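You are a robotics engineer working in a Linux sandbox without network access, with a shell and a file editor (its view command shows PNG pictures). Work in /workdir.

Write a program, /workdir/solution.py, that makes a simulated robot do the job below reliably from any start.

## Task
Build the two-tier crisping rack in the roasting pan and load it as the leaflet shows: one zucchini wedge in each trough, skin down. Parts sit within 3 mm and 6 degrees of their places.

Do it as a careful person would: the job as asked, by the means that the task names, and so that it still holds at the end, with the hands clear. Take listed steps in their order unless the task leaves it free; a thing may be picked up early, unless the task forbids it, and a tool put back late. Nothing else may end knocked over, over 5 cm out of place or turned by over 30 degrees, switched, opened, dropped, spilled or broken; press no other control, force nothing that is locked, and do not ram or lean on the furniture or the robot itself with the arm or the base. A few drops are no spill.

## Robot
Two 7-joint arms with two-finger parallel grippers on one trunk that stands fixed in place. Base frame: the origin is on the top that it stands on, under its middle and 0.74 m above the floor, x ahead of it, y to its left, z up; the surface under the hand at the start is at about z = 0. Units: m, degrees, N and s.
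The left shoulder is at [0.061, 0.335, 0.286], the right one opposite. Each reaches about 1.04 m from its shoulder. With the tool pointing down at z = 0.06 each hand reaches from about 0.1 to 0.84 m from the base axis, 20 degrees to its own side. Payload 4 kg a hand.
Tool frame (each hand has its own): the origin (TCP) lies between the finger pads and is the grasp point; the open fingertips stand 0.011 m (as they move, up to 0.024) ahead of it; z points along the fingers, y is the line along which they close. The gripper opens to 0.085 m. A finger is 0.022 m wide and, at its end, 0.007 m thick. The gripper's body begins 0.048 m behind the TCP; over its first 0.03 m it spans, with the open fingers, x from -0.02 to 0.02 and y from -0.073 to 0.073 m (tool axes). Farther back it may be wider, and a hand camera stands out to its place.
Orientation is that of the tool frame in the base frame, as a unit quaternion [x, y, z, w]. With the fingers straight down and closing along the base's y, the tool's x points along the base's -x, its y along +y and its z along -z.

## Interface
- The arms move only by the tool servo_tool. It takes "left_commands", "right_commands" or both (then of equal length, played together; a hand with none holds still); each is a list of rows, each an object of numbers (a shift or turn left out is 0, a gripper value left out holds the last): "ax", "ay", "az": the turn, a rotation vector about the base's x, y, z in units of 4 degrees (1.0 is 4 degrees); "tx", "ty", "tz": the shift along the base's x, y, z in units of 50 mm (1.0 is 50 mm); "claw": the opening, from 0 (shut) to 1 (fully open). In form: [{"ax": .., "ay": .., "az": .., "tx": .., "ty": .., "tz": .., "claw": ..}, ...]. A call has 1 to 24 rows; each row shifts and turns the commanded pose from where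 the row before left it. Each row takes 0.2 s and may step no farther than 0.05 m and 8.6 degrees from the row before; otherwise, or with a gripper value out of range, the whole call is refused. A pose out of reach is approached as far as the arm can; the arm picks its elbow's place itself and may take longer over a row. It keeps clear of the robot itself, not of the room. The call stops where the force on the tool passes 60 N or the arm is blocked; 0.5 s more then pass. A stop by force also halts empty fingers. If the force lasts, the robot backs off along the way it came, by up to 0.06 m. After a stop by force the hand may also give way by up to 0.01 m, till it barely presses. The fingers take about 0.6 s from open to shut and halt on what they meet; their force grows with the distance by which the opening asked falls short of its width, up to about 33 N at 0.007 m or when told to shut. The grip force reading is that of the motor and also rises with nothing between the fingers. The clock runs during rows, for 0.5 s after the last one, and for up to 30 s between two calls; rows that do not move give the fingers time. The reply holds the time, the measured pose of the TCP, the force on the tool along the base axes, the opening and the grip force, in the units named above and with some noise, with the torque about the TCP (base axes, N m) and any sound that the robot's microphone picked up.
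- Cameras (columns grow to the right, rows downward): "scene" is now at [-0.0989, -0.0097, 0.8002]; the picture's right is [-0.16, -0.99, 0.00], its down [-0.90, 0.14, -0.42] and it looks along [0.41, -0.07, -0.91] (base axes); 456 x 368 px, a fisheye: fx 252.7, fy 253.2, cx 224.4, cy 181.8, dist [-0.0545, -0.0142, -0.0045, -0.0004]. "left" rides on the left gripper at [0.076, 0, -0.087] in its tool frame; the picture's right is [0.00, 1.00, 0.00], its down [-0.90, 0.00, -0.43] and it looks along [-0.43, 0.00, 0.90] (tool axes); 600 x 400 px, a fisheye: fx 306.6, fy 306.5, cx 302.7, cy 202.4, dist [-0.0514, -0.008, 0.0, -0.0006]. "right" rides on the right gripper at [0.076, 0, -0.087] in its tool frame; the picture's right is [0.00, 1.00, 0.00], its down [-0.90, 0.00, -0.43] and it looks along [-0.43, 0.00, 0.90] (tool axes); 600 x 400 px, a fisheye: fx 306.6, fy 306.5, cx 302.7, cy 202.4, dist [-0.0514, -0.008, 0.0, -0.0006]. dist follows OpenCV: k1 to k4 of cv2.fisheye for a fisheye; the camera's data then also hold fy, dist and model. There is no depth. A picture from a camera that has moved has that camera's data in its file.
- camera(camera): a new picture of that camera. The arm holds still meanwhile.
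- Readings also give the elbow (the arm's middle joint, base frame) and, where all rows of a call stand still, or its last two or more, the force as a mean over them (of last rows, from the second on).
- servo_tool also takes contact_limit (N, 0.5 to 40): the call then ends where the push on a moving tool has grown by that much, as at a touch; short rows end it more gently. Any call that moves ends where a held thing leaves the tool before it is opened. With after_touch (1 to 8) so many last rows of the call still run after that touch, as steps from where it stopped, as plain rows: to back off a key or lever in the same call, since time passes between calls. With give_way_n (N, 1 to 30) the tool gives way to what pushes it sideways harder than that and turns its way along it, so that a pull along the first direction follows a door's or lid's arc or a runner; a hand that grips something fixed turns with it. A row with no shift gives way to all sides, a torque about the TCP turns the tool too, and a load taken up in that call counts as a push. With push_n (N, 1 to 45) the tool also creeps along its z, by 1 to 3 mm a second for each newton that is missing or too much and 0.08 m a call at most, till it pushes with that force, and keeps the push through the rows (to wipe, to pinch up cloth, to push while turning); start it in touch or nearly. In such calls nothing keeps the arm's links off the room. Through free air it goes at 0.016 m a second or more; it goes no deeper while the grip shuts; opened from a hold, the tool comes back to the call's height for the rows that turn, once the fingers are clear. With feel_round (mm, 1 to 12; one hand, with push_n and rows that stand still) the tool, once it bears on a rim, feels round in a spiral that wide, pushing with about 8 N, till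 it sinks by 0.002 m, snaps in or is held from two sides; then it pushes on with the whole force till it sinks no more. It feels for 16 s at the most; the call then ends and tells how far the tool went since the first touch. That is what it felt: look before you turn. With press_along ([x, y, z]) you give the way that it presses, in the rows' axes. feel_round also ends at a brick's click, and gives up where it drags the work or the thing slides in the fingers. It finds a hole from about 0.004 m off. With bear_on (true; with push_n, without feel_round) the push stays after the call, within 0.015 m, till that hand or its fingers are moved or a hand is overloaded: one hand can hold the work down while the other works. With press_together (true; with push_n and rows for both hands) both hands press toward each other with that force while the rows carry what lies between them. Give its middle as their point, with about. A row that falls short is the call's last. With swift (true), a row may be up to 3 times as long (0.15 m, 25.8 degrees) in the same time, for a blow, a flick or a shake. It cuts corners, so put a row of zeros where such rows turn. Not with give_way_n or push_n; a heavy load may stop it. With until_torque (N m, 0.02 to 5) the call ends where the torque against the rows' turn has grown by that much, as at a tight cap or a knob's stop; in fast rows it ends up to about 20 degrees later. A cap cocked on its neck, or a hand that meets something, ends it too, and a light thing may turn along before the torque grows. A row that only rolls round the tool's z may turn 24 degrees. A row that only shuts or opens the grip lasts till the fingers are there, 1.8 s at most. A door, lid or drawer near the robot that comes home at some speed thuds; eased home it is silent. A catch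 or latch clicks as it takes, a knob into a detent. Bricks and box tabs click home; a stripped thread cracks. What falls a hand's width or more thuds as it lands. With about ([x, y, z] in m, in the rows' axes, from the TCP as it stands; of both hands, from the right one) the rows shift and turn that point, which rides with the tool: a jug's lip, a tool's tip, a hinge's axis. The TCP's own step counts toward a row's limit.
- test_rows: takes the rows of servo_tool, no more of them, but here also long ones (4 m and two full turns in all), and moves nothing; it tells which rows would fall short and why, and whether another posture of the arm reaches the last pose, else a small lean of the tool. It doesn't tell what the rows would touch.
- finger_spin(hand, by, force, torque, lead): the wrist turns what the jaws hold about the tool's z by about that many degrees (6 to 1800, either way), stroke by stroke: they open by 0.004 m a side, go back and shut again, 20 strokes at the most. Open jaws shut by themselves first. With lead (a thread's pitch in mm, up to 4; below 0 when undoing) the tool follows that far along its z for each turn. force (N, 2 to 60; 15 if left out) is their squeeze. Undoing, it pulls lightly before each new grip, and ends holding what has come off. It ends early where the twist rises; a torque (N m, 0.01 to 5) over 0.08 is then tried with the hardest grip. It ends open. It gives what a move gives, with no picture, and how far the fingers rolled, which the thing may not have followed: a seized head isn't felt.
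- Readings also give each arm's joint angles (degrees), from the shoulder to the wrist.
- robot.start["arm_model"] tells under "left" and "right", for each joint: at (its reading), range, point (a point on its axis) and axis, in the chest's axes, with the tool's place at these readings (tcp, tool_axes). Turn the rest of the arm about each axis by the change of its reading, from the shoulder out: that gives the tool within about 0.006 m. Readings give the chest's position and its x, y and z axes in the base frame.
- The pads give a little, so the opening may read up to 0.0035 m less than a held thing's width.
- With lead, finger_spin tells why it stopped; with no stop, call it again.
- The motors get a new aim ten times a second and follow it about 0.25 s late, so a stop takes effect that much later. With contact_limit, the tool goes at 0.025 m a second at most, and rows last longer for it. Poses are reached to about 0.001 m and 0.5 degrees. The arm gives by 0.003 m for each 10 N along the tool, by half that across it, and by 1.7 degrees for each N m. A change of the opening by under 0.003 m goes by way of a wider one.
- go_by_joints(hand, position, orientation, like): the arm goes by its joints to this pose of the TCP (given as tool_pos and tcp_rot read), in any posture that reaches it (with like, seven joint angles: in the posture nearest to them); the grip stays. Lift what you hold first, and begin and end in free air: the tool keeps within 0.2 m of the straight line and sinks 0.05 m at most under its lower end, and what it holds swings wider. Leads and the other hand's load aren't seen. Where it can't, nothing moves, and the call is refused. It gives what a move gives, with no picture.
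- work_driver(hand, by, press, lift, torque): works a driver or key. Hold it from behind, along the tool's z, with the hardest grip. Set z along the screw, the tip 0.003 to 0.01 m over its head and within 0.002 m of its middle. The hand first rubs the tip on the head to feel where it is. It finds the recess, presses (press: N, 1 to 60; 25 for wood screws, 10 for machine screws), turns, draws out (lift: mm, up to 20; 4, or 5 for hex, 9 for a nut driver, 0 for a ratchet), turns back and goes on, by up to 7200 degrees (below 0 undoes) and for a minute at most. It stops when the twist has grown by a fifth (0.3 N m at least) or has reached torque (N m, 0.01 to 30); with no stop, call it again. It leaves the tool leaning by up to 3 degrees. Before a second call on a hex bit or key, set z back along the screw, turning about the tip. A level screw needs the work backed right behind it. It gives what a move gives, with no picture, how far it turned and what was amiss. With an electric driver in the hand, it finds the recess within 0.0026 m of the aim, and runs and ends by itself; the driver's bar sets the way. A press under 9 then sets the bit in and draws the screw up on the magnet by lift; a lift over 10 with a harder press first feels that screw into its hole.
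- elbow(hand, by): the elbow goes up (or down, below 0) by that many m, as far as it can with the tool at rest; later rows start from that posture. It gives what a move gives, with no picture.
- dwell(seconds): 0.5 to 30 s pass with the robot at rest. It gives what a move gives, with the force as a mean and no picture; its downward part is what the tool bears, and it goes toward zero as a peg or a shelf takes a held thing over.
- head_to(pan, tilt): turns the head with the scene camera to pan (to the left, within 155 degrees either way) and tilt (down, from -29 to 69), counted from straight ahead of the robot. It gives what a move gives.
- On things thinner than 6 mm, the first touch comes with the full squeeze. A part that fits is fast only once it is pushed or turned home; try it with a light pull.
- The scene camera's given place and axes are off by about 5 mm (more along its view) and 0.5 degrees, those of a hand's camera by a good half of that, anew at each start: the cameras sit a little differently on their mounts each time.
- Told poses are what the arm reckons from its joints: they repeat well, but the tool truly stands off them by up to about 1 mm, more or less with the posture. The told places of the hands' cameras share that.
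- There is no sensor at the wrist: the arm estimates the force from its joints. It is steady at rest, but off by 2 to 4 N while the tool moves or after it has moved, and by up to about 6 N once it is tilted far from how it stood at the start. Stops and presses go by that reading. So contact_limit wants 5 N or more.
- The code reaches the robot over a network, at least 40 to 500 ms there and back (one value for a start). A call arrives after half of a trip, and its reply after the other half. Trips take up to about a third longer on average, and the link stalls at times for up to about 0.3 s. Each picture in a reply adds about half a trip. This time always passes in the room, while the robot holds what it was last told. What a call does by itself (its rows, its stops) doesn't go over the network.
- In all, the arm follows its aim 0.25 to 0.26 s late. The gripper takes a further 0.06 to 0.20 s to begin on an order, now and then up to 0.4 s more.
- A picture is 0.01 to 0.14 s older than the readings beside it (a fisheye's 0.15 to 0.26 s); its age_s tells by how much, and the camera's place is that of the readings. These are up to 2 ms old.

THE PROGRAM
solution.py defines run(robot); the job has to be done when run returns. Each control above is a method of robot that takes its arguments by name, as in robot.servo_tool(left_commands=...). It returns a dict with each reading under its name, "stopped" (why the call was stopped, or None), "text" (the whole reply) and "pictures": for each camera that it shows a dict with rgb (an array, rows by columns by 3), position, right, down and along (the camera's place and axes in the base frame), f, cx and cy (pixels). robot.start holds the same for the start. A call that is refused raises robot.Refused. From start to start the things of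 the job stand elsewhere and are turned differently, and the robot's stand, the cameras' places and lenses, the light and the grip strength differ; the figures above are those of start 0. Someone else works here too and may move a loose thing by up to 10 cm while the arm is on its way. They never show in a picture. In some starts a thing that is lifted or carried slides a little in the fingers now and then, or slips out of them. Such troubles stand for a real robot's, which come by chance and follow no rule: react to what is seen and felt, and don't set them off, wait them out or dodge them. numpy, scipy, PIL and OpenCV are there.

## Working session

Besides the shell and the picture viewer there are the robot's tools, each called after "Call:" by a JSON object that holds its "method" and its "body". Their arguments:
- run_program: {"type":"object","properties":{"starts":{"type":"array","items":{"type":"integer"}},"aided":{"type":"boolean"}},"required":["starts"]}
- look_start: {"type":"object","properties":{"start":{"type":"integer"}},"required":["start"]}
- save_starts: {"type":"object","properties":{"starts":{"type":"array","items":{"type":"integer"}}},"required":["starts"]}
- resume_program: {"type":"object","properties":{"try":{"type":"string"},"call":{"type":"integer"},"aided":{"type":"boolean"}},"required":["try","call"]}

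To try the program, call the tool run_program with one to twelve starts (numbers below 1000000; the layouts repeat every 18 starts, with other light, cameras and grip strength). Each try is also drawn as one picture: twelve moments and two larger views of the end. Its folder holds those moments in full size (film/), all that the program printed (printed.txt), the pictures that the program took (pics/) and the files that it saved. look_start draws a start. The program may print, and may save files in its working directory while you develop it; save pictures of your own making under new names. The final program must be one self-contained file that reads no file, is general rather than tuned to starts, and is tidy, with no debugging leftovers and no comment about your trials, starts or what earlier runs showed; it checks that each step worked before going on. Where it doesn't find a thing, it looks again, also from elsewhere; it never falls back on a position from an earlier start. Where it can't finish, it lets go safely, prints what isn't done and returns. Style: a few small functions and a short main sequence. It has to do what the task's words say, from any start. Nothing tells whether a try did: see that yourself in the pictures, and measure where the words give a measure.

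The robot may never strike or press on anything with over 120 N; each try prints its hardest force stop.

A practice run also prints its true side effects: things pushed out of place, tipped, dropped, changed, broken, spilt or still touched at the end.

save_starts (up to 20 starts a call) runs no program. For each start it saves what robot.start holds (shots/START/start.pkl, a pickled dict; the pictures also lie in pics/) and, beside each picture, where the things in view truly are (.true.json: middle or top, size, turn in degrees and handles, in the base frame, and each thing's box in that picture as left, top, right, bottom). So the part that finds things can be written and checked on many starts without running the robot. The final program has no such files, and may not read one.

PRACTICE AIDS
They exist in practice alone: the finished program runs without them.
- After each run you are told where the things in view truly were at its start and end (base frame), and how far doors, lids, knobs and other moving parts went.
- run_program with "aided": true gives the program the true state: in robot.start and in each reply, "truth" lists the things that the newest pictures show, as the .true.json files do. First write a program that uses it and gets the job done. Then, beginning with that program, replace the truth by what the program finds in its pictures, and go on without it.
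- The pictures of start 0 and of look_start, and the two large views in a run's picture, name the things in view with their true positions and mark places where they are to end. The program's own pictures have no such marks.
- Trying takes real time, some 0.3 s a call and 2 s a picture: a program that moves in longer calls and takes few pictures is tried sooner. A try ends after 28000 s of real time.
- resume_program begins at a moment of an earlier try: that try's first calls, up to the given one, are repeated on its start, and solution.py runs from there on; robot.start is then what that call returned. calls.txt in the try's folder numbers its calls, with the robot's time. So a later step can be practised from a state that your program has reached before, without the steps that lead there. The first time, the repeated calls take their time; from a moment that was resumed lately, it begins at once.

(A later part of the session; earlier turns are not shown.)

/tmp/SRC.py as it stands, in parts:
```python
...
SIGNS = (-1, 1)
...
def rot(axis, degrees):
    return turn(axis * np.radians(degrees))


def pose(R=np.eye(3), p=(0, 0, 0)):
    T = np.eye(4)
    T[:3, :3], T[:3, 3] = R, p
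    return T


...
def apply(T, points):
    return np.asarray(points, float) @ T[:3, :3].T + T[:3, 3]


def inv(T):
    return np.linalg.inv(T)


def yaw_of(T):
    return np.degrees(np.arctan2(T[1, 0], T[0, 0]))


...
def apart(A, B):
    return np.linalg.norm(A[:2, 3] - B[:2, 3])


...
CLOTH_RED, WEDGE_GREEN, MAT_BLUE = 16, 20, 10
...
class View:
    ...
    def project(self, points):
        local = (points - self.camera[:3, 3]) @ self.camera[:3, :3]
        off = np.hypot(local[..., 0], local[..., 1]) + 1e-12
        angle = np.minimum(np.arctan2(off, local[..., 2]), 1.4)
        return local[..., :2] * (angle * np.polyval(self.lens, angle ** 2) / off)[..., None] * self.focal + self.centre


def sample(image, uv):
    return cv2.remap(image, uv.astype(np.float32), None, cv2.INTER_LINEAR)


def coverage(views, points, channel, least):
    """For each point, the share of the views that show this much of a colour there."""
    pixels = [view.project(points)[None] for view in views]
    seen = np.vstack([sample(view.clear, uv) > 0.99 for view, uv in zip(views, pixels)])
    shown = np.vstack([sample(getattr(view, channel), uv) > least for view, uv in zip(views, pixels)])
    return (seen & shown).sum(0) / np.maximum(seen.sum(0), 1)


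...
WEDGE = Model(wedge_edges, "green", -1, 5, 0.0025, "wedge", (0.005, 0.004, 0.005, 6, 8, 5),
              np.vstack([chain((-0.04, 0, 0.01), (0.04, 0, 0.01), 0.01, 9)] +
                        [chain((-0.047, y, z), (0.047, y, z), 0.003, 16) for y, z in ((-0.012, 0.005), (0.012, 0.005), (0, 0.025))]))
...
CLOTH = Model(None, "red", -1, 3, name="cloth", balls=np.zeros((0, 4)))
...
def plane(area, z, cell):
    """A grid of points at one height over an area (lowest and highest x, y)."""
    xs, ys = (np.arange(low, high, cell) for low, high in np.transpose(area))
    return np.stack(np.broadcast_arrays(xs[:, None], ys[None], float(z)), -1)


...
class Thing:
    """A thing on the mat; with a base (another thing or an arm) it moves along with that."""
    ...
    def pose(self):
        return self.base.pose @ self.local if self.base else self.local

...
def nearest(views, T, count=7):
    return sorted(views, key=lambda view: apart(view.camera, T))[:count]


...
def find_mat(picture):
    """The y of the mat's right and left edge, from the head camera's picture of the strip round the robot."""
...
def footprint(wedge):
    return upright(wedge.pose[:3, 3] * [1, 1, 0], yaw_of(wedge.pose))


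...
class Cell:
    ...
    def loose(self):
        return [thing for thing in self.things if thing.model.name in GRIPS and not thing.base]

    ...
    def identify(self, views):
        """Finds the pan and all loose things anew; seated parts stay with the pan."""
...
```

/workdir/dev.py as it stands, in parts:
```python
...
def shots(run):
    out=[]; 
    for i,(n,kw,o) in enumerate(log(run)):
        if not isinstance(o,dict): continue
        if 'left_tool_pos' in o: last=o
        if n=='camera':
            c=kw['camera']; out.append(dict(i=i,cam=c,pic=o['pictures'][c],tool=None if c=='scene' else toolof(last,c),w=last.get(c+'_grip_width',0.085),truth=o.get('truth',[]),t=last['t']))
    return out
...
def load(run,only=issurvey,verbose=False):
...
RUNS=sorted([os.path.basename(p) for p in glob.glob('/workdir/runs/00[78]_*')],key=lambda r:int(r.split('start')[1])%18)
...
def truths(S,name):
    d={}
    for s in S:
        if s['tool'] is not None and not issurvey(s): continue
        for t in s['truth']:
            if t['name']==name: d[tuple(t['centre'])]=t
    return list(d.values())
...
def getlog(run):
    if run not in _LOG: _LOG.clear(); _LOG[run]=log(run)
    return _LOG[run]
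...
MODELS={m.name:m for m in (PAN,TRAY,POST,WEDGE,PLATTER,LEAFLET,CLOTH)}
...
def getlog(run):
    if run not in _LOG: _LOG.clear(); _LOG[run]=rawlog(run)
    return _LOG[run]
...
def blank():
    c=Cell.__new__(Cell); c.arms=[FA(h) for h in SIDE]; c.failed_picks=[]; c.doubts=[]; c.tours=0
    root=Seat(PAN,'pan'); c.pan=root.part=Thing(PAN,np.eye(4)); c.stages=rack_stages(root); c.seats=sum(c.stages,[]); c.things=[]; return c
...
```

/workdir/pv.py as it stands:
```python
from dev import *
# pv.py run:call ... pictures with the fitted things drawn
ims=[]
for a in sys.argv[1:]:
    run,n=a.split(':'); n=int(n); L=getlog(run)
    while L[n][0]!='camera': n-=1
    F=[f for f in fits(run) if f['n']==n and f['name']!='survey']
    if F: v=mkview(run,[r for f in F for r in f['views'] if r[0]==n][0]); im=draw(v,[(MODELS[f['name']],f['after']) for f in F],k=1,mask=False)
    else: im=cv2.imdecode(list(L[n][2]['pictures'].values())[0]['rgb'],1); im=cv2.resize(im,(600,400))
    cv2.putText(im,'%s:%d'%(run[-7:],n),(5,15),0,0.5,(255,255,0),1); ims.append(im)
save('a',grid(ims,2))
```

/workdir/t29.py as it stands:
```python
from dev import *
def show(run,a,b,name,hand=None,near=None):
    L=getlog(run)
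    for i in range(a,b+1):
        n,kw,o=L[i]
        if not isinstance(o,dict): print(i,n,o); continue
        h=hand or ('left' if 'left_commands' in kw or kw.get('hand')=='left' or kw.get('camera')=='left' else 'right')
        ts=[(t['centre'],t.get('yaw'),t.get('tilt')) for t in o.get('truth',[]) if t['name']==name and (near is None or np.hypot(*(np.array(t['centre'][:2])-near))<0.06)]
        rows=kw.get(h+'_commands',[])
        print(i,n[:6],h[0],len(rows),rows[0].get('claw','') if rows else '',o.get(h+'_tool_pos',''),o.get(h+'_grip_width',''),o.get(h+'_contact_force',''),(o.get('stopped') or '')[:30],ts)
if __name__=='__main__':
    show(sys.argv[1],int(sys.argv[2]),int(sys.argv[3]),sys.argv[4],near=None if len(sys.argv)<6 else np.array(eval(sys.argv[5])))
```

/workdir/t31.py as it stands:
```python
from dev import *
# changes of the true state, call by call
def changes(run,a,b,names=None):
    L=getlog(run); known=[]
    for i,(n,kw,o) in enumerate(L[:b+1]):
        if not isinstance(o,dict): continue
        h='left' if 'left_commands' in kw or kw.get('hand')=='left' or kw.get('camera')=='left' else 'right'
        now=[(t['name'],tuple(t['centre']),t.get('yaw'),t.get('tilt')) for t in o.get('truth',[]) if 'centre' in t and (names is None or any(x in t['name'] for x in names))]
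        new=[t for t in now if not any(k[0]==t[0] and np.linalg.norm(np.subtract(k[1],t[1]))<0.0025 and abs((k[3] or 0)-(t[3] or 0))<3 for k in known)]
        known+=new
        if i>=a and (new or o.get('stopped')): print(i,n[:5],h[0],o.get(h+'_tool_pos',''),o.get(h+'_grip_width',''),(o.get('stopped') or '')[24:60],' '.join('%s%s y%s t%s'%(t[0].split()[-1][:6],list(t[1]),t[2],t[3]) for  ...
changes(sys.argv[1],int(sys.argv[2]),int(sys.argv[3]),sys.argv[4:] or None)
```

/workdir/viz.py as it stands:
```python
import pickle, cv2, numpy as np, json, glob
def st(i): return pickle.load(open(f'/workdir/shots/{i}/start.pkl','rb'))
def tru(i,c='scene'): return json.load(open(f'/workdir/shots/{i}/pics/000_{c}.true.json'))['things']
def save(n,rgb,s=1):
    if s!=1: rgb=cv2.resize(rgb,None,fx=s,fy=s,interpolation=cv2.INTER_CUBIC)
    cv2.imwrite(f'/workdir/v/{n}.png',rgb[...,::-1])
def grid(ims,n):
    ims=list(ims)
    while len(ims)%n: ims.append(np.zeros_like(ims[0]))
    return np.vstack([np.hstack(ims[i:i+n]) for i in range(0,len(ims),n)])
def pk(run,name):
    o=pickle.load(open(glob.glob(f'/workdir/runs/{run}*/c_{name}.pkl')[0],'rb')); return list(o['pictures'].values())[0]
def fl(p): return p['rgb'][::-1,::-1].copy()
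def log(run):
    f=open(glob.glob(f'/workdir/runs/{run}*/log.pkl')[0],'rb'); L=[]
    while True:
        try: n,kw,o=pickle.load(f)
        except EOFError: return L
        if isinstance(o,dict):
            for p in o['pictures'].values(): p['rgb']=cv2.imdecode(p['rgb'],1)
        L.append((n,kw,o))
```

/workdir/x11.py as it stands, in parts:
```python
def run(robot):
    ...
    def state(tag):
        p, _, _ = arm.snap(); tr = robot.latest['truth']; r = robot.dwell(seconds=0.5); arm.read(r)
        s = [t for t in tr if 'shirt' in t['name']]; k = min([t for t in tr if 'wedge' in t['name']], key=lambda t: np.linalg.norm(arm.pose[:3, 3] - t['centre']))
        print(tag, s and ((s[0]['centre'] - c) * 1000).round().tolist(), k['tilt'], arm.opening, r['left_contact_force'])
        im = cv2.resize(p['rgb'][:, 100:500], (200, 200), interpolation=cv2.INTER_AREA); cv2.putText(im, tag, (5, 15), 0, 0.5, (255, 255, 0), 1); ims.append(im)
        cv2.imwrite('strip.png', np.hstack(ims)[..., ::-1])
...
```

Call:
{"method": "resume_program", "body": {"try": "030_start13", "call": 296, "aided": true}}

```text
start 13: the program ran to its end; ended at 497 s after 3 calls; force stops 0; side effects: none; picture: runs/036_start13/film.png
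truly, at the start (base frame, m): roasting pan middle [0.304, -0.03, 0.012], turned -88.0 degrees; trough tray middle [0.28, -0.35, 0.036], turned -90.0 degrees; zucchini wedge middle [0.139, 0.067, 0.015], turned -1.0 degrees; zucchini wedge middle [0.331, 0.452, 0.027], turned 175.0 degrees; zucchini wedge middle [0.473, 0.253, 0.015], turned 7.0 degrees; zucchini wedge middle [0.434, 0.109, 0.022], turned 170.0 degrees; trough tray middle [0.418, -0.35, 0.036], turned -90.0 degrees; zucchini wedge middle [0.246, 0.339, 0.025], turned -173.0 degrees; zucchini wedge middle [0.407, 0.43, 0.023], turned -152.0 degrees; zucchini wedge middle [0.14, 0.228, 0.015], turned 56.0 degrees; zucchini wedge middle [0.27, 0.216, 0.028], turned -120.0 degrees; rack post middle [0.127, -0.046, 0.037], turned -148.0 degrees; rack post middle [0.101, -0.146, 0.037], turned 125.0 degrees; rack post middle [0.121, -0.441, 0.037], turned 123.0 degrees; rack post middle [0.11, -0.223, 0.037], turned 12.0 degrees; leaflet middle [0.61, -0.025, 0.133], turned -90.0 degrees
truly, at the end (base frame, m): roasting pan middle [0.304, -0.03, 0.012], turned -88.0 degrees; trough tray middle [0.28, -0.35, 0.036], turned -90.0 degrees; zucchini wedge middle [0.306, -0.067, 0.026], turned -87.0 degrees; zucchini wedge middle [0.331, 0.452, 0.027], turned 175.0 degrees; zucchini wedge middle [0.473, 0.253, 0.015], turned 7.0 degrees; zucchini wedge middle [0.301, 0.06, 0.026], turned 93.0 degrees; trough tray middle [0.305, -0.027, 0.028], turned -87.0 degrees; zucchini wedge middle [0.246, 0.339, 0.025], turned -173.0 degrees; zucchini wedge middle [0.309, -0.115, 0.026], turned 93.0 degrees; zucchini wedge middle [0.14, 0.228, 0.015], turned 56.0 degrees; zucchini wedge middle [0.303, 0.008,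 0.026], turned 93.0 degrees; rack post middle [0.127, -0.046, 0.037], turned -148.0 degrees; rack post middle [0.101, -0.146, 0.037], turned 125.0 degrees; rack post middle [0.121, -0.441, 0.037], turned 123.0 degrees; rack post middle [0.11, -0.223, 0.037], turned 12.0 degrees; leaflet middle [0.61, -0.025, 0.133], turned -90.0 degrees
[([0.306, -0.068, 0.034], -87.0, 6), ([0.305, -0.03, 0.028], -87.0, 0)] 493.4
494.3 [0.3196, -0.0673, 0.0485] 0.0304 11.2 [0.9, 0.6, 0.6] [([0.306, -0.068, 0.038], -87.0, 6), ([0.305, -0.03, 0.028], -87.0, 0)]
495.8 [0.3195, -0.0672, 0.0483] 0.0344 0.0 [0.3, -0.2, 0.3] [([0.306, -0.067, 0.026], -87.0, 11), ([0.305, -0.027, 0.028], -87.0, 0)]
497.3 [0.3196, -0.067, 0.0679] 0.0344 0.0 [0.4, 1.2, 0.5] [([0.306, -0.067, 0.026], -87.0, 11), ([0.305, -0.027, 0.028], -87.0, 0)]
```

```bash
cd /workdir && grep -n -E "" runs/030_start14/notes.txt | awk '$1+0>0' | sed -n '/SHOVE wedge right loose/,/^.*870/p' | cut -c1-170 | head -50; python3 t29.py 030_start14 797 804 "zucchini wedge" "(0.387,0.455)" | cut -c1-200; python3 pv.py 030_start14:799 030_start14:993 030_start14:1111 030_start14:1191
```

```text
358:769  1135 SHOVE wedge right loose open 0.016 [0.39, 0.451, 0.007] [0.0, -6.0, 0.0] 12
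359:775  1151   fit platter  1 0.85 OK [-2.1, -0.5, 0.1] [0.0, -0.0, -0.4] 
360:775  1151   fit wedge  1 0.94 OK [3.3, -0.7, 0.3] [1.0, 1.5, -0.2] err [-0.5, 0.8, 0.4] tilt 17/18
361:776  1153   grip 0.016 -> 0.0157 0.0
362:779  1156   fit wedge  2 0.81 OK [0.4, 0.1, -1.5] [1.0, -1.0, -0.2] err [0.1, 0.9, -1.0] tilt 16/18
363:782  1161   lower gap 1.0  xy [0.2, -0.3] [1.4, -3.3, 5.7]
364:783  1162   grip 0.016 -> 0.0163 0.2
365:785  1165   grip 0.016 -> 0.0163 1.4
366:789  1170   fit wedge  1 0.86 OK [-1.7, 2.8, -2.0] [1.2, -4.2, -7.5] err [0.2, 0.1, -1.8] tilt 14/16
367:789  1170 PICK wedge left cost 7.0 [0.395, 0.452, 0.005] yaw 86 lean 14 off 21 -> wedge on the upper tray [0.0, -0.036]
368:795  1188   fit platter  1 0.98 OK [0.0, 0.1, -1.0] [0.0, -0.0, 0.6] 
369:795  1188   fit wedge  1 0.96 OK [0.9, 1.1, -0.5] [-0.2, 0.9, 0.2] err [-0.8, 1.3, -2.6] tilt 14/16
370:799  1192   fit wedge  2 0.94 OK [-0.9, -0.7, 1.2] [-2.0, -1.3, -0.0] err [-0.9, 0.0, -1.4] tilt 17/16
371:802  1198   lower gap 4.5 touch xy [0.4, 0.8] [0.0, 0.6, 2.4]
372:802  1198 TROUBLE the fingers landed on something beside the wedge
373:862  1279   fit roasting pan  7 0.66 OK [-1.4, -4.2, -0.1] [-0.0, -0.0, -0.0] err [-1.1, -2.2, 0.2] tilt 0/0
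374:862  1279 found ro0.66 pl0.63 le0.78 tr0.77 we0.93 we0.93 we0.86 we0.94 po0.36 po0.39 po0.39 po0.42 tr0.59 we0.65 we0.86 we0.84 we0.80 cl0.00
375:870  1297   fit roasting pan  2 0.95 OK [2.6, 2.5, -0.2] [0.0, 0.0, -0.4] err [1.5, 0.3, -0.0] tilt 0/0
797 servo_ l 5  [0.387, 0.4791, 0.0841] 0.0365 [0.3, 1.1, 1.6]  [([0.391, 0.452, 0.021], 0.0, 16)]
798 dwell r 0  [0.2699, -0.35, 0.3304] 0.0851 [1.5, -3.4, 2.8]  [([0.391, 0.452, 0.021], 0.0, 16)]
799 camera l 0      [([0.391, 0.452, 0.021], 0.0, 16)]
800 servo_ l 1  [0.3873, 0.4783, 0.0804] 0.0365 [0.3, -0.7, 2.2]  [([0.391, 0.452, 0.021], 0.0, 16)]
801 servo_ l 9  [0.3877, 0.4787, 0.0372] 0.0365 [1.1, 0.2, 2.4]  [([0.391, 0.452, 0.021], 0.0, 16)]
802 servo_ l 6  [0.3875, 0.4789, 0.0351] 0.0365 [0.0, 0.6, 2.4] stopped in row 4 (left hand):  [([0.391, 0.452, 0.02], 0.0, 15)]
803 servo_ l 2 0.49999999999999994 [0.3875, 0.4789, 0.0353] 0.0419 [0.5, 0.5, 2.1]  [([0.391, 0.452, 0.02], 0.0, 15)]
804 servo_ l 10  [0.3871, 0.478, 0.23] 0.0424 [-0.5, -0.5, 1.4]  [([0.391, 0.452, 0.021], 0.0, 15)]
```

View /workdir/v/a.png

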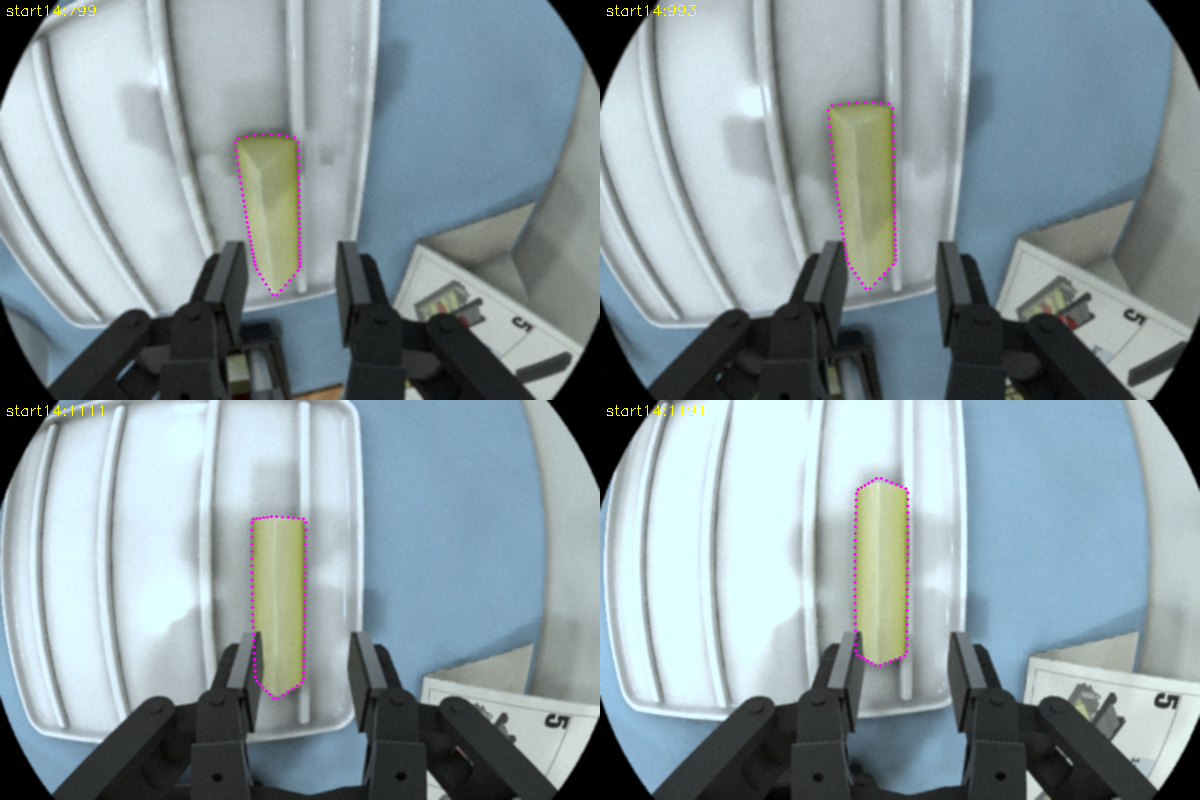

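```bash
cd /workdir && cat t55.py t43.py t45.py t48.py; ls runs | awk -F_ '{print $1}' | uniq -c | tr '\n' ' '; python3 -c "
import pickle;c=pickle.load(open('cells.pkl','rb')) if 0 else 0"; ls -la *.pkl
```

```text
from t45 import *
for run in [r for r in RUNS if int(r.split("start")[1])%18 in (0,5,10,13)]:
    V,S=load(run); c=blank(); c.right_edge,c.left_edge=find_mat([s for s in S if s['cam']=='scene'][0]['pic'])
    t0=time.time(); c.identify(V); t1=time.time()
    tr=sum([truths(S,n) for n in ('rack post','zucchini wedge','trough tray','roasting pan')],[])
    out=['%s%.2f/%.0f'%(t.model.name,t.share,1000*near(tr,t.model.name,t.pose)) for t in c.loose() if near(tr,t.model.name,t.pose)>0.007]
    print('L%d'%(int(run.split('start')[1])%18),len(c.loose()),'%.0fs'%(t1-t0),*out,end=' ')
    for p in c.loose():
        if p.stuck:
            c.things=[t for t in c.things if t is p or t.model is not WEDGE]
            d=plan_drawing(c,p); print('stuck',round(yaw_of(p.pose)),'%.1f'%d.cost,end=' ')
            if d.arm:
                cost,spot,S_=best_place(c,d.arm,list(c.bare_spots(p)),d.grasp,c.obstacles(d.arm,[p]))
                print(d.arm.hand,round(tilt_of(d.grasp)),apply(d.grasp,Z*0.023).round(3),d.grasp[1,1].round(),round(tilt_of(d.pin)),d.pin[1,1].round(),'%.1f'%cost,spot.pose[:2,3],round(yaw_of(spot.pose@S_)),end='')
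    print()
from dev import *
import collections
def surveys(runs):
    for run in runs:
        for f in fits(run):
            if f['name']=='survey': yield run,f
def truth_of(V):
    d={}
    for v in V:
        for t in v.truth: d[(t['name'],)+tuple(np.round(np.array(t['centre'])*250))]=t
    return list(d.values())
TN={'tray':('trough tray',0.024),'post':('rack post',0),'wedge':('zucchini wedge',0.0145),'roasting pan':('roasting pan',0.012)}
def near(tr,name,T):
    n,c=TN[name]; p=apply(T,Z*c); ts=[t for t in tr if t['name']==n]
    return min(np.linalg.norm(p-t['centre']) for t in ts) if ts else 9
if __name__=='__main__':
  for run,f in surveys(['013_start3']):
    V=[mkview(run,r) for r in f['views']]; tr=truth_of(V)
    area=[(0.03,f['edges'][0]+0.02),(0.6,f['edges'][1]-0.02)]
    print(run,f['n'],[(t['centre'],t['tilt']) for t in tr if t['name']=='rack post'])
    t0=time.time()
    for p in sorted(find_parts(V,POST,area),key=lambda p:-p.share)[:12]: print('  ',p.pose[:3,3].round(3),round(tilt_of(p.pose)),'%.2f'%p.share,'err %.0f'%(1000*near(tr,'post',p.pose)))
    print(time.time()-t0)
    cv2.imwrite('v/a.png',mosaic(V,[(0.05,-0.5),(0.52,0.2)],0.01,0.0008)[...,::-1]); break
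from t43 import *
def allsurveys():
    for run in RUNS:
        V,S=load(run); e=find_mat([s for s in S if s['cam']=='scene'][0]['pic'])
        yield run,0,V,sum([truths(S,n) for n in ('rack post','zucchini wedge','trough tray','roasting pan')],[]),e
    for run,f in surveys(R13):
        if run[-1] in '2347' and f['n']>100 and f['n']%3: continue
        V=[mkview(run,r) for r in f['views']]; yield run,f['n'],V,truth_of(V),f['edges']
if __name__=='__main__':
  out=[]
  for run,n,V,tr,e in allsurveys():
    area=[(0.03,e[0]+0.02),(0.6,e[1]-0.02)]
    for model in (WEDGE,POST):
        Vm=[v.without_cloth() for v in V] if model is WEDGE else V
        for p in find_parts(Vm,model,area):
            if p.share<0.35: continue
            nv=sorted(V,key=lambda v:apart(v.camera,p.pose))[:5]
            if model is WEDGE:
                pts=apply(p.pose,chain((-0.042,0,0.017),(0.042,0,0.017),0,9)[:,:3])
                f=[coverage(nv,pts,'green',g).mean() for g in (15,20,28)]+[coverage(nv,pts,'red',16).mean()]
            else:
                pts=ring(p.pose[:3,3]*[1,1,0],0.03,16)[:,:3]
                f=[coverage(nv,pts,'blue',10).mean(),coverage(nv,p.balls()[:5,:3],'blue',10).mean(),coverage(nv,p.balls()[:5,:3],'green',20).mean()]
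            out.append((run,n,model.name,p.pose,p.share,near(tr,model.name,p.pose),f))
    pickle.dump(out,open('cands.pkl','wb'))
from t45 import *
ims=[]
for run in RUNS:
    st=int(run.split('start')[1])
    V,S=load(run); sh=[t for s in S for t in s['truth'] if 'shirt' in t['name']]
    if not sh: continue
    c=np.array(sh[0]['centre']); ws=truths(S,'zucchini wedge'); w=min(ws,key=lambda t:np.linalg.norm(c[:2]-t['centre'][:2]))
    d=np.linalg.norm(c[:2]-w['centre'][:2]); p=np.array(w['centre'][:2])
    if d>0.2: continue
    im=mosaic(V,[p-0.09,p+0.09],0.012,0.0009)[:200,:200].copy()
    cv2.putText(im,'L%d z%.3f t%s'%(st%18,w['centre'][2],w['tilt']),(3,12),0,0.4,(255,255,255),1); ims.append(im)
save('a',grid(ims,5))
      1 002       1 003       1 004       1 005       3 006      12 007       6 008       3 009       1 010       1 011       1 012       8 013       1 014       1 015       1 016       1 017       1 018       4 019       3 020       1 021       1 022       1 023       1 024       1 025       1 026       2 027       2 028       3 029       6 030       3 031       1 032       1 033       1 034       1 035       1 036 -rw-r--r-- 1 agent agent     8131 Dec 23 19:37 cal.pkl
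-rw-r--r-- 1 agent agent   896658 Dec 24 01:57 cands.pkl
-rw-r--r-- 1 agent agent   166349 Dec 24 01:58 cands2.pkl
-rw-r--r-- 1 agent agent  2751140 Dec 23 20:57 cells.pkl
-rw-r--r-- 1 agent agent 64976077 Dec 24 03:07 insp.pkl
```

```bash
cd /workdir && cat > t66.py <<'E'
from t45 import *
# cache of the 18 layouts as identified
out={}
for run in RUNS:
    V,S=load(run); c=blank(); c.right_edge,c.left_edge=find_mat([s for s in S if s['cam']=='scene'][0]['pic'])
    c.identify(V); Lno=int(run.split('start')[1])%18
    tr=truths(S,'zucchini wedge')
    out[Lno]=dict(edges=(c.right_edge,c.left_edge),things=[(t.model.name,t.pose,t.stuck) for t in c.things[:-1]],cloth=c.cloth.model.balls,bare=c.bare,truth=tr,
       red=[[[coverage(nearest(V,t.pose,5),apply(t.pose,[(k*x,s*0.022,0.005) for x in (0.025,0.035,0.045)]),'red',CLOTH_RED).mean() for s in SIGNS]+[coverage(nearest(V,t.pose,5),apply(t.pose,[(k*0.056,y,0.005) for y in (-0.01,0,0.01)]),'red',CLOTH_RED).mean()] for k in SIGNS] if t.model is WEDGE else None for t in c.things[:-1]])
    pickle.dump(out,open('lay.pkl','wb'))
E
time python3 t66.py; cat >> dev.py <<'E'
def layouts():
    for k,d in sorted(pickle.load(open('/workdir/lay.pkl','rb')).items()):
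        c=blank(); c.right_edge,c.left_edge=d['edges']; c.pan.local=d['things'][0][1]; c.bare=d['bare']; c.cloth=Thing(CLOTH._replace(balls=d['cloth']),np.eye(4))
        c.things=[c.pan]+[Thing(MODELS[n],T) for n,T,s in d['things'][1:]]+[c.cloth]
        for t,(n,T,s),r in zip(c.things,d['things'],d['red']): t.stuck=s; t.red=r
        c.truth=d['truth']; yield k,c
E
cat > t67.py <<'E'
from dev import *
for k,c in layouts():
    s=''
    for p in c.loose():
        if p.model is WEDGE:
            t=min(c.truth,key=lambda t:np.linalg.norm(t['centre']-p.pose[:3,3])); q=apply(inv(c.things[1].pose),p.pose[:3,3]); on=abs(q[0])<0.15 and abs(q[1])<0.14
            s+=' %s%d/%d(r%d)'%('P' if on else '',t['centre'][2]*1000,t['tilt'],abs(np.degrees(np.arcsin(p.pose[2,1]))))
            if np.max(p.red)>0.1: s+='%s'%np.round(np.array(p.red)*9).astype(int).tolist()
    print('L%d'%k,s.replace(', ',''))
E
python3 t67.py
```

```text
L0  P29/3(r0) P29/1(r0) P28/0(r0) P30/0(r2) 15/0(r2) 15/0(r0) 23/4(r0)[[020][992]] 15/0(r0)
L1  15/0(r0) 15/0(r1) 15/0(r4) P28/0(r3) P28/0(r2) P27/4(r0) P29/1(r4) P15/0(r0)
L2  P29/3(r0) 15/0(r5) 15/0(r0) 15/0(r4) 15/0(r2) P22/24(r2) P15/0(r0) P28/3(r0)
L3  22/9(r2) 15/0(r1) P28/3(r1) 15/0(r0) P28/0(r2) P28/0(r4) 15/0(r2) P15/0(r1)
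L4  P29/18(r6) 15/0(r2) 15/0(r2) 23/10(r1) P29/6(r4) 23/20(r15)[[010][091]] P28/0(r3) 15/0(r1)
L5  P28/0(r1) P28/0(r4) P28/0(r1) 23/10(r5) P28/0(r3) 15/0(r2) 15/0(r0) 25/7(r6)[[200][998]]
L6  23/11(r3)[[090][000]] 23/13(r7) 15/0(r2) 15/0(r2)[[040][000]] P28/0(r0) P28/0(r1) P25/12(r0) 15/0(r1)
L7  P20/0(r1) P15/0(r0) 15/0(r1) P28/3(r4) 15/0(r2) 23/8(r4)[[091][000]] 15/0(r2) 15/0(r4)
L8  15/0(r1) 15/0(r0) P25/12(r1) P29/3(r4) P28/0(r1) 23/11(r3) P28/0(r1) 15/0(r4)[[000][040]]
L9  22/9(r2) P28/0(r1) 15/0(r0)[[003][000]] 15/0(r2) 15/0(r0) P28/4(r1) 17/4(r1)[[093][000]] 15/0(r1)
L10  15/0(r2) 15/0(r1) P25/19(r15) P28/0(r1) P28/0(r3) P28/0(r1) 15/0(r1) 24/1(r1)[[000][884]]
L11  15/0(r1) P28/0(r2) P28/0(r1) 23/5(r5)[[000][664]] P28/0(r2) P28/0(r2) 15/0(r5) 15/0(r3)
L12  P25/12(r0) 24/11(r0) P26/7(r2) 15/0(r5) P28/0(r3) 18/4(r1)[[043][040]] P29/3(r4) P15/0(r4)
L13  23/10(r3) P25/7(r3) 22/9(r2) 15/0(r1) P28/0(r1) 15/0(r1) 15/0(r2) 27/12(r0)[[010][993]]
L14  22/9(r1) 15/0(r1) 23/10(r4) P21/18(r15) 15/0(r1) P28/3(r2) P28/0(r4) 15/0(r0)
L15  P29/3(r3) P29/18(r6) 22/9(r3) P28/0(r2) 15/0(r3) 15/0(r3)[[040][000]] P21/22(r8) 15/0(r3)
L16  15/0(r0) 15/0(r1) P25/13(r0) P29/3(r1) 15/0(r0) P28/0(r3) 15/0(r2) P28/0(r4)
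L17  P26/16(r10) 24/11(r1) P28/0(r2) 15/0(r3) 15/0(r0) P28/0(r1) 15/0(r0) 15/0(r3)
real	2m55.174s
user	2m55.125s
sys	0m1.511s
```

```bash
cd /workdir && cat > t68.py <<'E'
from dev import *
ims=[]
for k,c in layouts():
    ps=[p for p in c.loose() if p.model is WEDGE and np.max(p.red)>0.6 or p.model is WEDGE and k in(12,15) and np.max(p.red)>0.4]
    if not ps: continue
    V,S=load(RUNS[k])
    for p in ps:
        v=min(V,key=lambda v:apart(v.camera,p.pose))
        P=plane([(-0.09,-0.06),(0.09,0.06)],0.012,0.0006); T=footprint(p)
        if np.argmax(np.max(p.red,axis=1))==0: T=T@pose(rot(Z,180))
        im=np.clip(sample(v.colour,v.project(apply(T,P))),0,255).astype(np.uint8)[::-1,::-1].copy()
        cv2.putText(im,'L%d %.2f,%.2f %d'%(k,*T[:2,3],yaw_of(T)),(3,12),0,0.45,(255,255,255),1); ims.append(im)
save('a',grid(ims,6))
E
python3 t68.py
```

```text
(no output)
```

View /workdir/v/a.png

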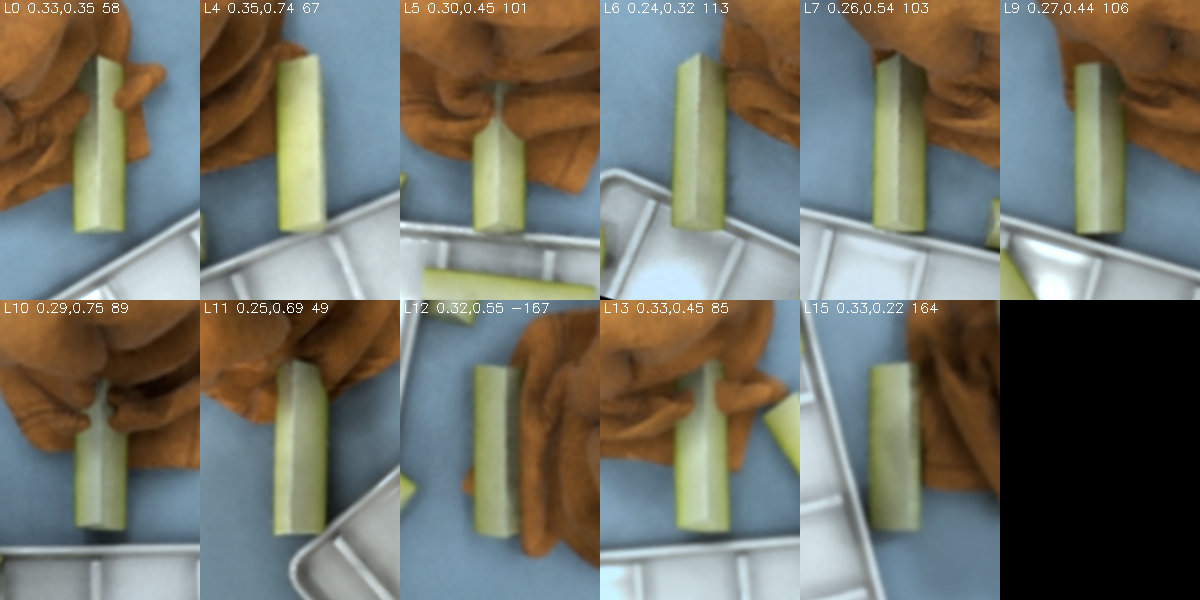

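```bash
cd /workdir && cat x11.py | head -50; for r in 020_start10 021_start10 027_start10 028_start10 031_start9; do echo == $r; python3 - $r <<'E'
import sys; sys.path.insert(0,'/workdir')
from dev import *
L=getlog(sys.argv[1]); last=None
for i,(n,kw,o) in enumerate(L):
    if not isinstance(o,dict): continue
    sh=[t for t in o.get('truth',[]) if 'shirt' in t['name'] or 'tee' in t['name']]
    if sh and 'left_tool_pos' in o and (last is None or np.abs(np.subtract(sh[0]['centre'],last)).max()>0.004):
        last=sh[0]['centre']; print(i,o['left_tool_pos'],o['left_grip_width'],o['left_contact_force'],{k:v for k,v in sh[0].items() if k in('centre','size','yaw')})
E
done 2>&1 | cut -c1-190 | head -70
```

```text
def run(robot):
    global _R
    _R = robot = Logged(robot)
    arm = Arm(robot, 'left'); arm.gain = 1.0
    arm.check_at = lambda *a: None
    def truth(name): return [t for t in robot.latest['truth'] if t['name'] == name]
    arm.go(pointing_down((0.35, 0.55, 0.33), 90)); arm.snap()
    c = np.array(truth('orange t-shirt')[0]['centre']); s0 = truth('orange t-shirt')[0]
    arm.go(pointing_down((0.35, c[1] - 0.1, 0.25), 90)); arm.snap()
    w = min(truth('zucchini wedge'), key=lambda t: np.linalg.norm(c - t['centre']))
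    a = rot(Z, w['yaw'] + 90) @ X
    a *= np.sign(a @ (np.array(w['centre']) - c))
    W = upright(np.array(w['centre']) * [1, 1, 0], np.degrees(np.arctan2(-a[1], -a[0])))
    ims = []
    def state(tag):
        p, _, _ = arm.snap(); tr = robot.latest['truth']; r = robot.dwell(seconds=0.5); arm.read(r)
        s = [t for t in tr if 'shirt' in t['name']]; k = min([t for t in tr if 'wedge' in t['name']], key=lambda t: np.linalg.norm(arm.pose[:3, 3] - t['centre']))
        print(tag, s and ((s[0]['centre'] - c) * 1000).round().tolist(), k['tilt'], arm.opening, r['left_contact_force'])
        im = cv2.resize(p['rgb'][:, 100:500], (200, 200), interpolation=cv2.INTER_AREA); cv2.putText(im, tag, (5, 15), 0, 0.5, (255, 255, 0), 1); ims.append(im)
        cv2.imwrite('strip.png', np.hstack(ims)[..., ::-1])
    grasp = tips_at((-0.018, 0, 0.003), 0.031, -20, down_to(0, -20)); tool = W @ grasp
    arm.go(shift(z=0.2) @ tool); arm.grip(0.036); arm.slide(shift(z=0.05) @ tool); print('gap', arm.lower(tool, 0.001)); arm.grip(0.0262)
    state('grip')
    for x, z in ((-0.012, 0.013), (-0.03, 0.018), (-0.05, 0.02), (-0.08, 0.025)):
        arm.slide(W @ shift(x, 0, z) @ grasp, 0.002); state('%.3f' % x)
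    arm.slide(shift(z=0.05) @ arm.pose, 0.005); state('up')
== 020_start10
0 [0.169, 0.663, 0.3111] 0.0853 [0.0, 0.0, 0.0] {'centre': [0.281, 0.836, 0.032]}
17 [0.2892, 0.6977, 0.0409] 0.0304 [0.1, 0.7, -1.0] {'centre': [0.279, 0.823, 0.033]}
26 [0.2883, 0.647, 0.1607] 0.0304 [-0.7, 1.0, -1.1] {'centre': [0.277, 0.783, 0.062]}
== 021_start10
0 [0.2902, 0.7225, 0.0284] 0.0304 [-0.2, -0.5, 1.2] {'centre': [0.281, 0.836, 0.032]}
9 [0.2913, 0.7394, 0.0661] 0.0304 [-1.2, -1.5, 0.0] {'centre': [0.279, 0.834, 0.021]}
17 [0.2907, 0.7391, 0.0668] 0.0304 [0.7, -0.4, 1.2] {'centre': [0.275, 0.837, 0.02]}
== 027_start10
0 [0.169, 0.663, 0.3111] 0.0853 [0.0, 0.0, 0.0] {'centre': [0.281, 0.836, 0.032]}
== 028_start10
0 [0.169, 0.663, 0.3111] 0.0853 [0.0, 0.0, 0.0] {'centre': [0.281, 0.836, 0.032]}
16 [0.2942, 0.8182, 0.0384] 0.0 [0.4, 0.4, 4.9] {'centre': [0.283, 0.831, 0.021]}
21 [0.2923, 0.7962, 0.0254] 0.0423 [-0.5, -0.2, 4.2] {'centre': [0.279, 0.805, 0.019]}
25 [0.2931, 0.7766, 0.0244] 0.0828 [-1.4, 2.3, 3.6] {'centre': [0.277, 0.797, 0.019]}
== 031_start9
1 [0.3495, 0.55, 0.33] 0.0852 [-0.8, 0.3, -0.4] {'centre': [0.282, 0.536, 0.031]}
```

```bash
cd /workdir && python3 t31.py 030_start13 188 200 wedge | cut -c1-220; echo; python3 t31.py 030_start14 380 392 post | cut -c1-220; echo; python3 t31.py 030_start14 904 916 wedge | cut -c1-220; echo; python3 t29.py 030_start13 820 829 "zucchini wedge" "(0.33,0.42)" | cut -c1-170; for s in 13 14; do grep -i -E "slip|slid|moved|side eff" runs/030_start$s/*.txt | grep -v notes | head -5 | cut -c1-250; done; ls runs/030_start13
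```

```text
193 servo r [0.1384, 0.0811, 0.1593] 0.0304  wedge[0.14, 0.067, 0.149] y-1.0 t0
194 servo r [0.2219, 0.0151, 0.1592] 0.0257 hand): the held thing left the tool; wedge[0.205, 0.01, 0.03] y-63.0 t20
197 servo r [0.1368, 0.0821, 0.0846] 0.0257  wedge[0.161, 0.026, 0.015] y-52.0 t2
198 servo r [0.1385, 0.0818, 0.0312] 0.0257  wedge[0.141, 0.039, 0.015] y-53.0 t0
199 servo r [0.1384, 0.0821, 0.0253] 0.0257 hand): the force on the tool changed 
200 servo r [0.1384, 0.0821, 0.0252] 0.0316  wedge[0.143, 0.036, 0.015] y-56.0 t0

388 servo l [0.1835, -0.0752, 0.1297] 0.0 and): the held thing left the tool;  post[0.147, -0.073, 0.014] y122.0 t98
389 servo l [0.1835, -0.0752, 0.1292] 0.0061  post[0.133, -0.054, 0.01] y-49.0 t90

910 servo r [0.3886, 0.4146, 0.0487] 0.0259 hand): the held thing left the tool; wedge[0.391, 0.451, 0.021] y0.0 t16
916 servo r [0.3873, 0.4161, 0.0378] 0.0269 hand): the force on the tool changed 

820 servo_ l 2 0.49411764705882355 [0.2701, 0.6002, 0.3301] 0.0418 [-1.8, -0.9, -1.4]  [([0.331, 0.452, 0.027], 175.0, 12)]
821 go_by_ l 0  [0.3346, 0.5295, 0.2302] 0.0418 [-0.7, -0.4, -1.8]  [([0.331, 0.452, 0.027], 175.0, 12)]
822 servo_ l 5  [0.3322, 0.4964, 0.1026] 0.0418 [-1.5, 0.1, -1.4]  [([0.331, 0.452, 0.027], 175.0, 12)]
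823 servo_ l 21  [0.3306, 0.479, 0.0363] 0.0418 [-0.3, 1.3, 2.8] stopped in row 21 (left hand): [([0.331, 0.452, 0.026], 175.0, 12)]
824 servo_ l 8  [0.3301, 0.4784, 0.0338] 0.0428 [-2.2, 2.4, 12.0]  [([0.331, 0.452, 0.026], 175.0, 12)]
825 servo_ r 7  [0.3241, 0.393, 0.0411] 0.0301 [2.4, 3.2, -2.6]  [([0.33, 0.44, 0.034], 176.0, 21)]
826 servo_ r 24  [0.3194, 0.3255, 0.0638] 0.0301 [1.5, 1.0, 0.9]  [([0.324, 0.372, 0.055], 177.0, 24)]
827 servo_ r 7  [0.3181, 0.3054, 0.0693] 0.0301 [1.7, 1.0, 0.7]  []
828 servo_ l 8  [0.3326, 0.5087, 0.1412] 0.0418 [-1.3, 0.3, -1.2]  []
829 servo_ l 2 0.5623529411764705 [0.3326, 0.5086, 0.1411] 0.048 [-1.3, 0.4, -1.4]  []
calls.txt
film
film.png
fits.pkl
log.pkl
notes.txt
pics
printed.txt
solution.py
```

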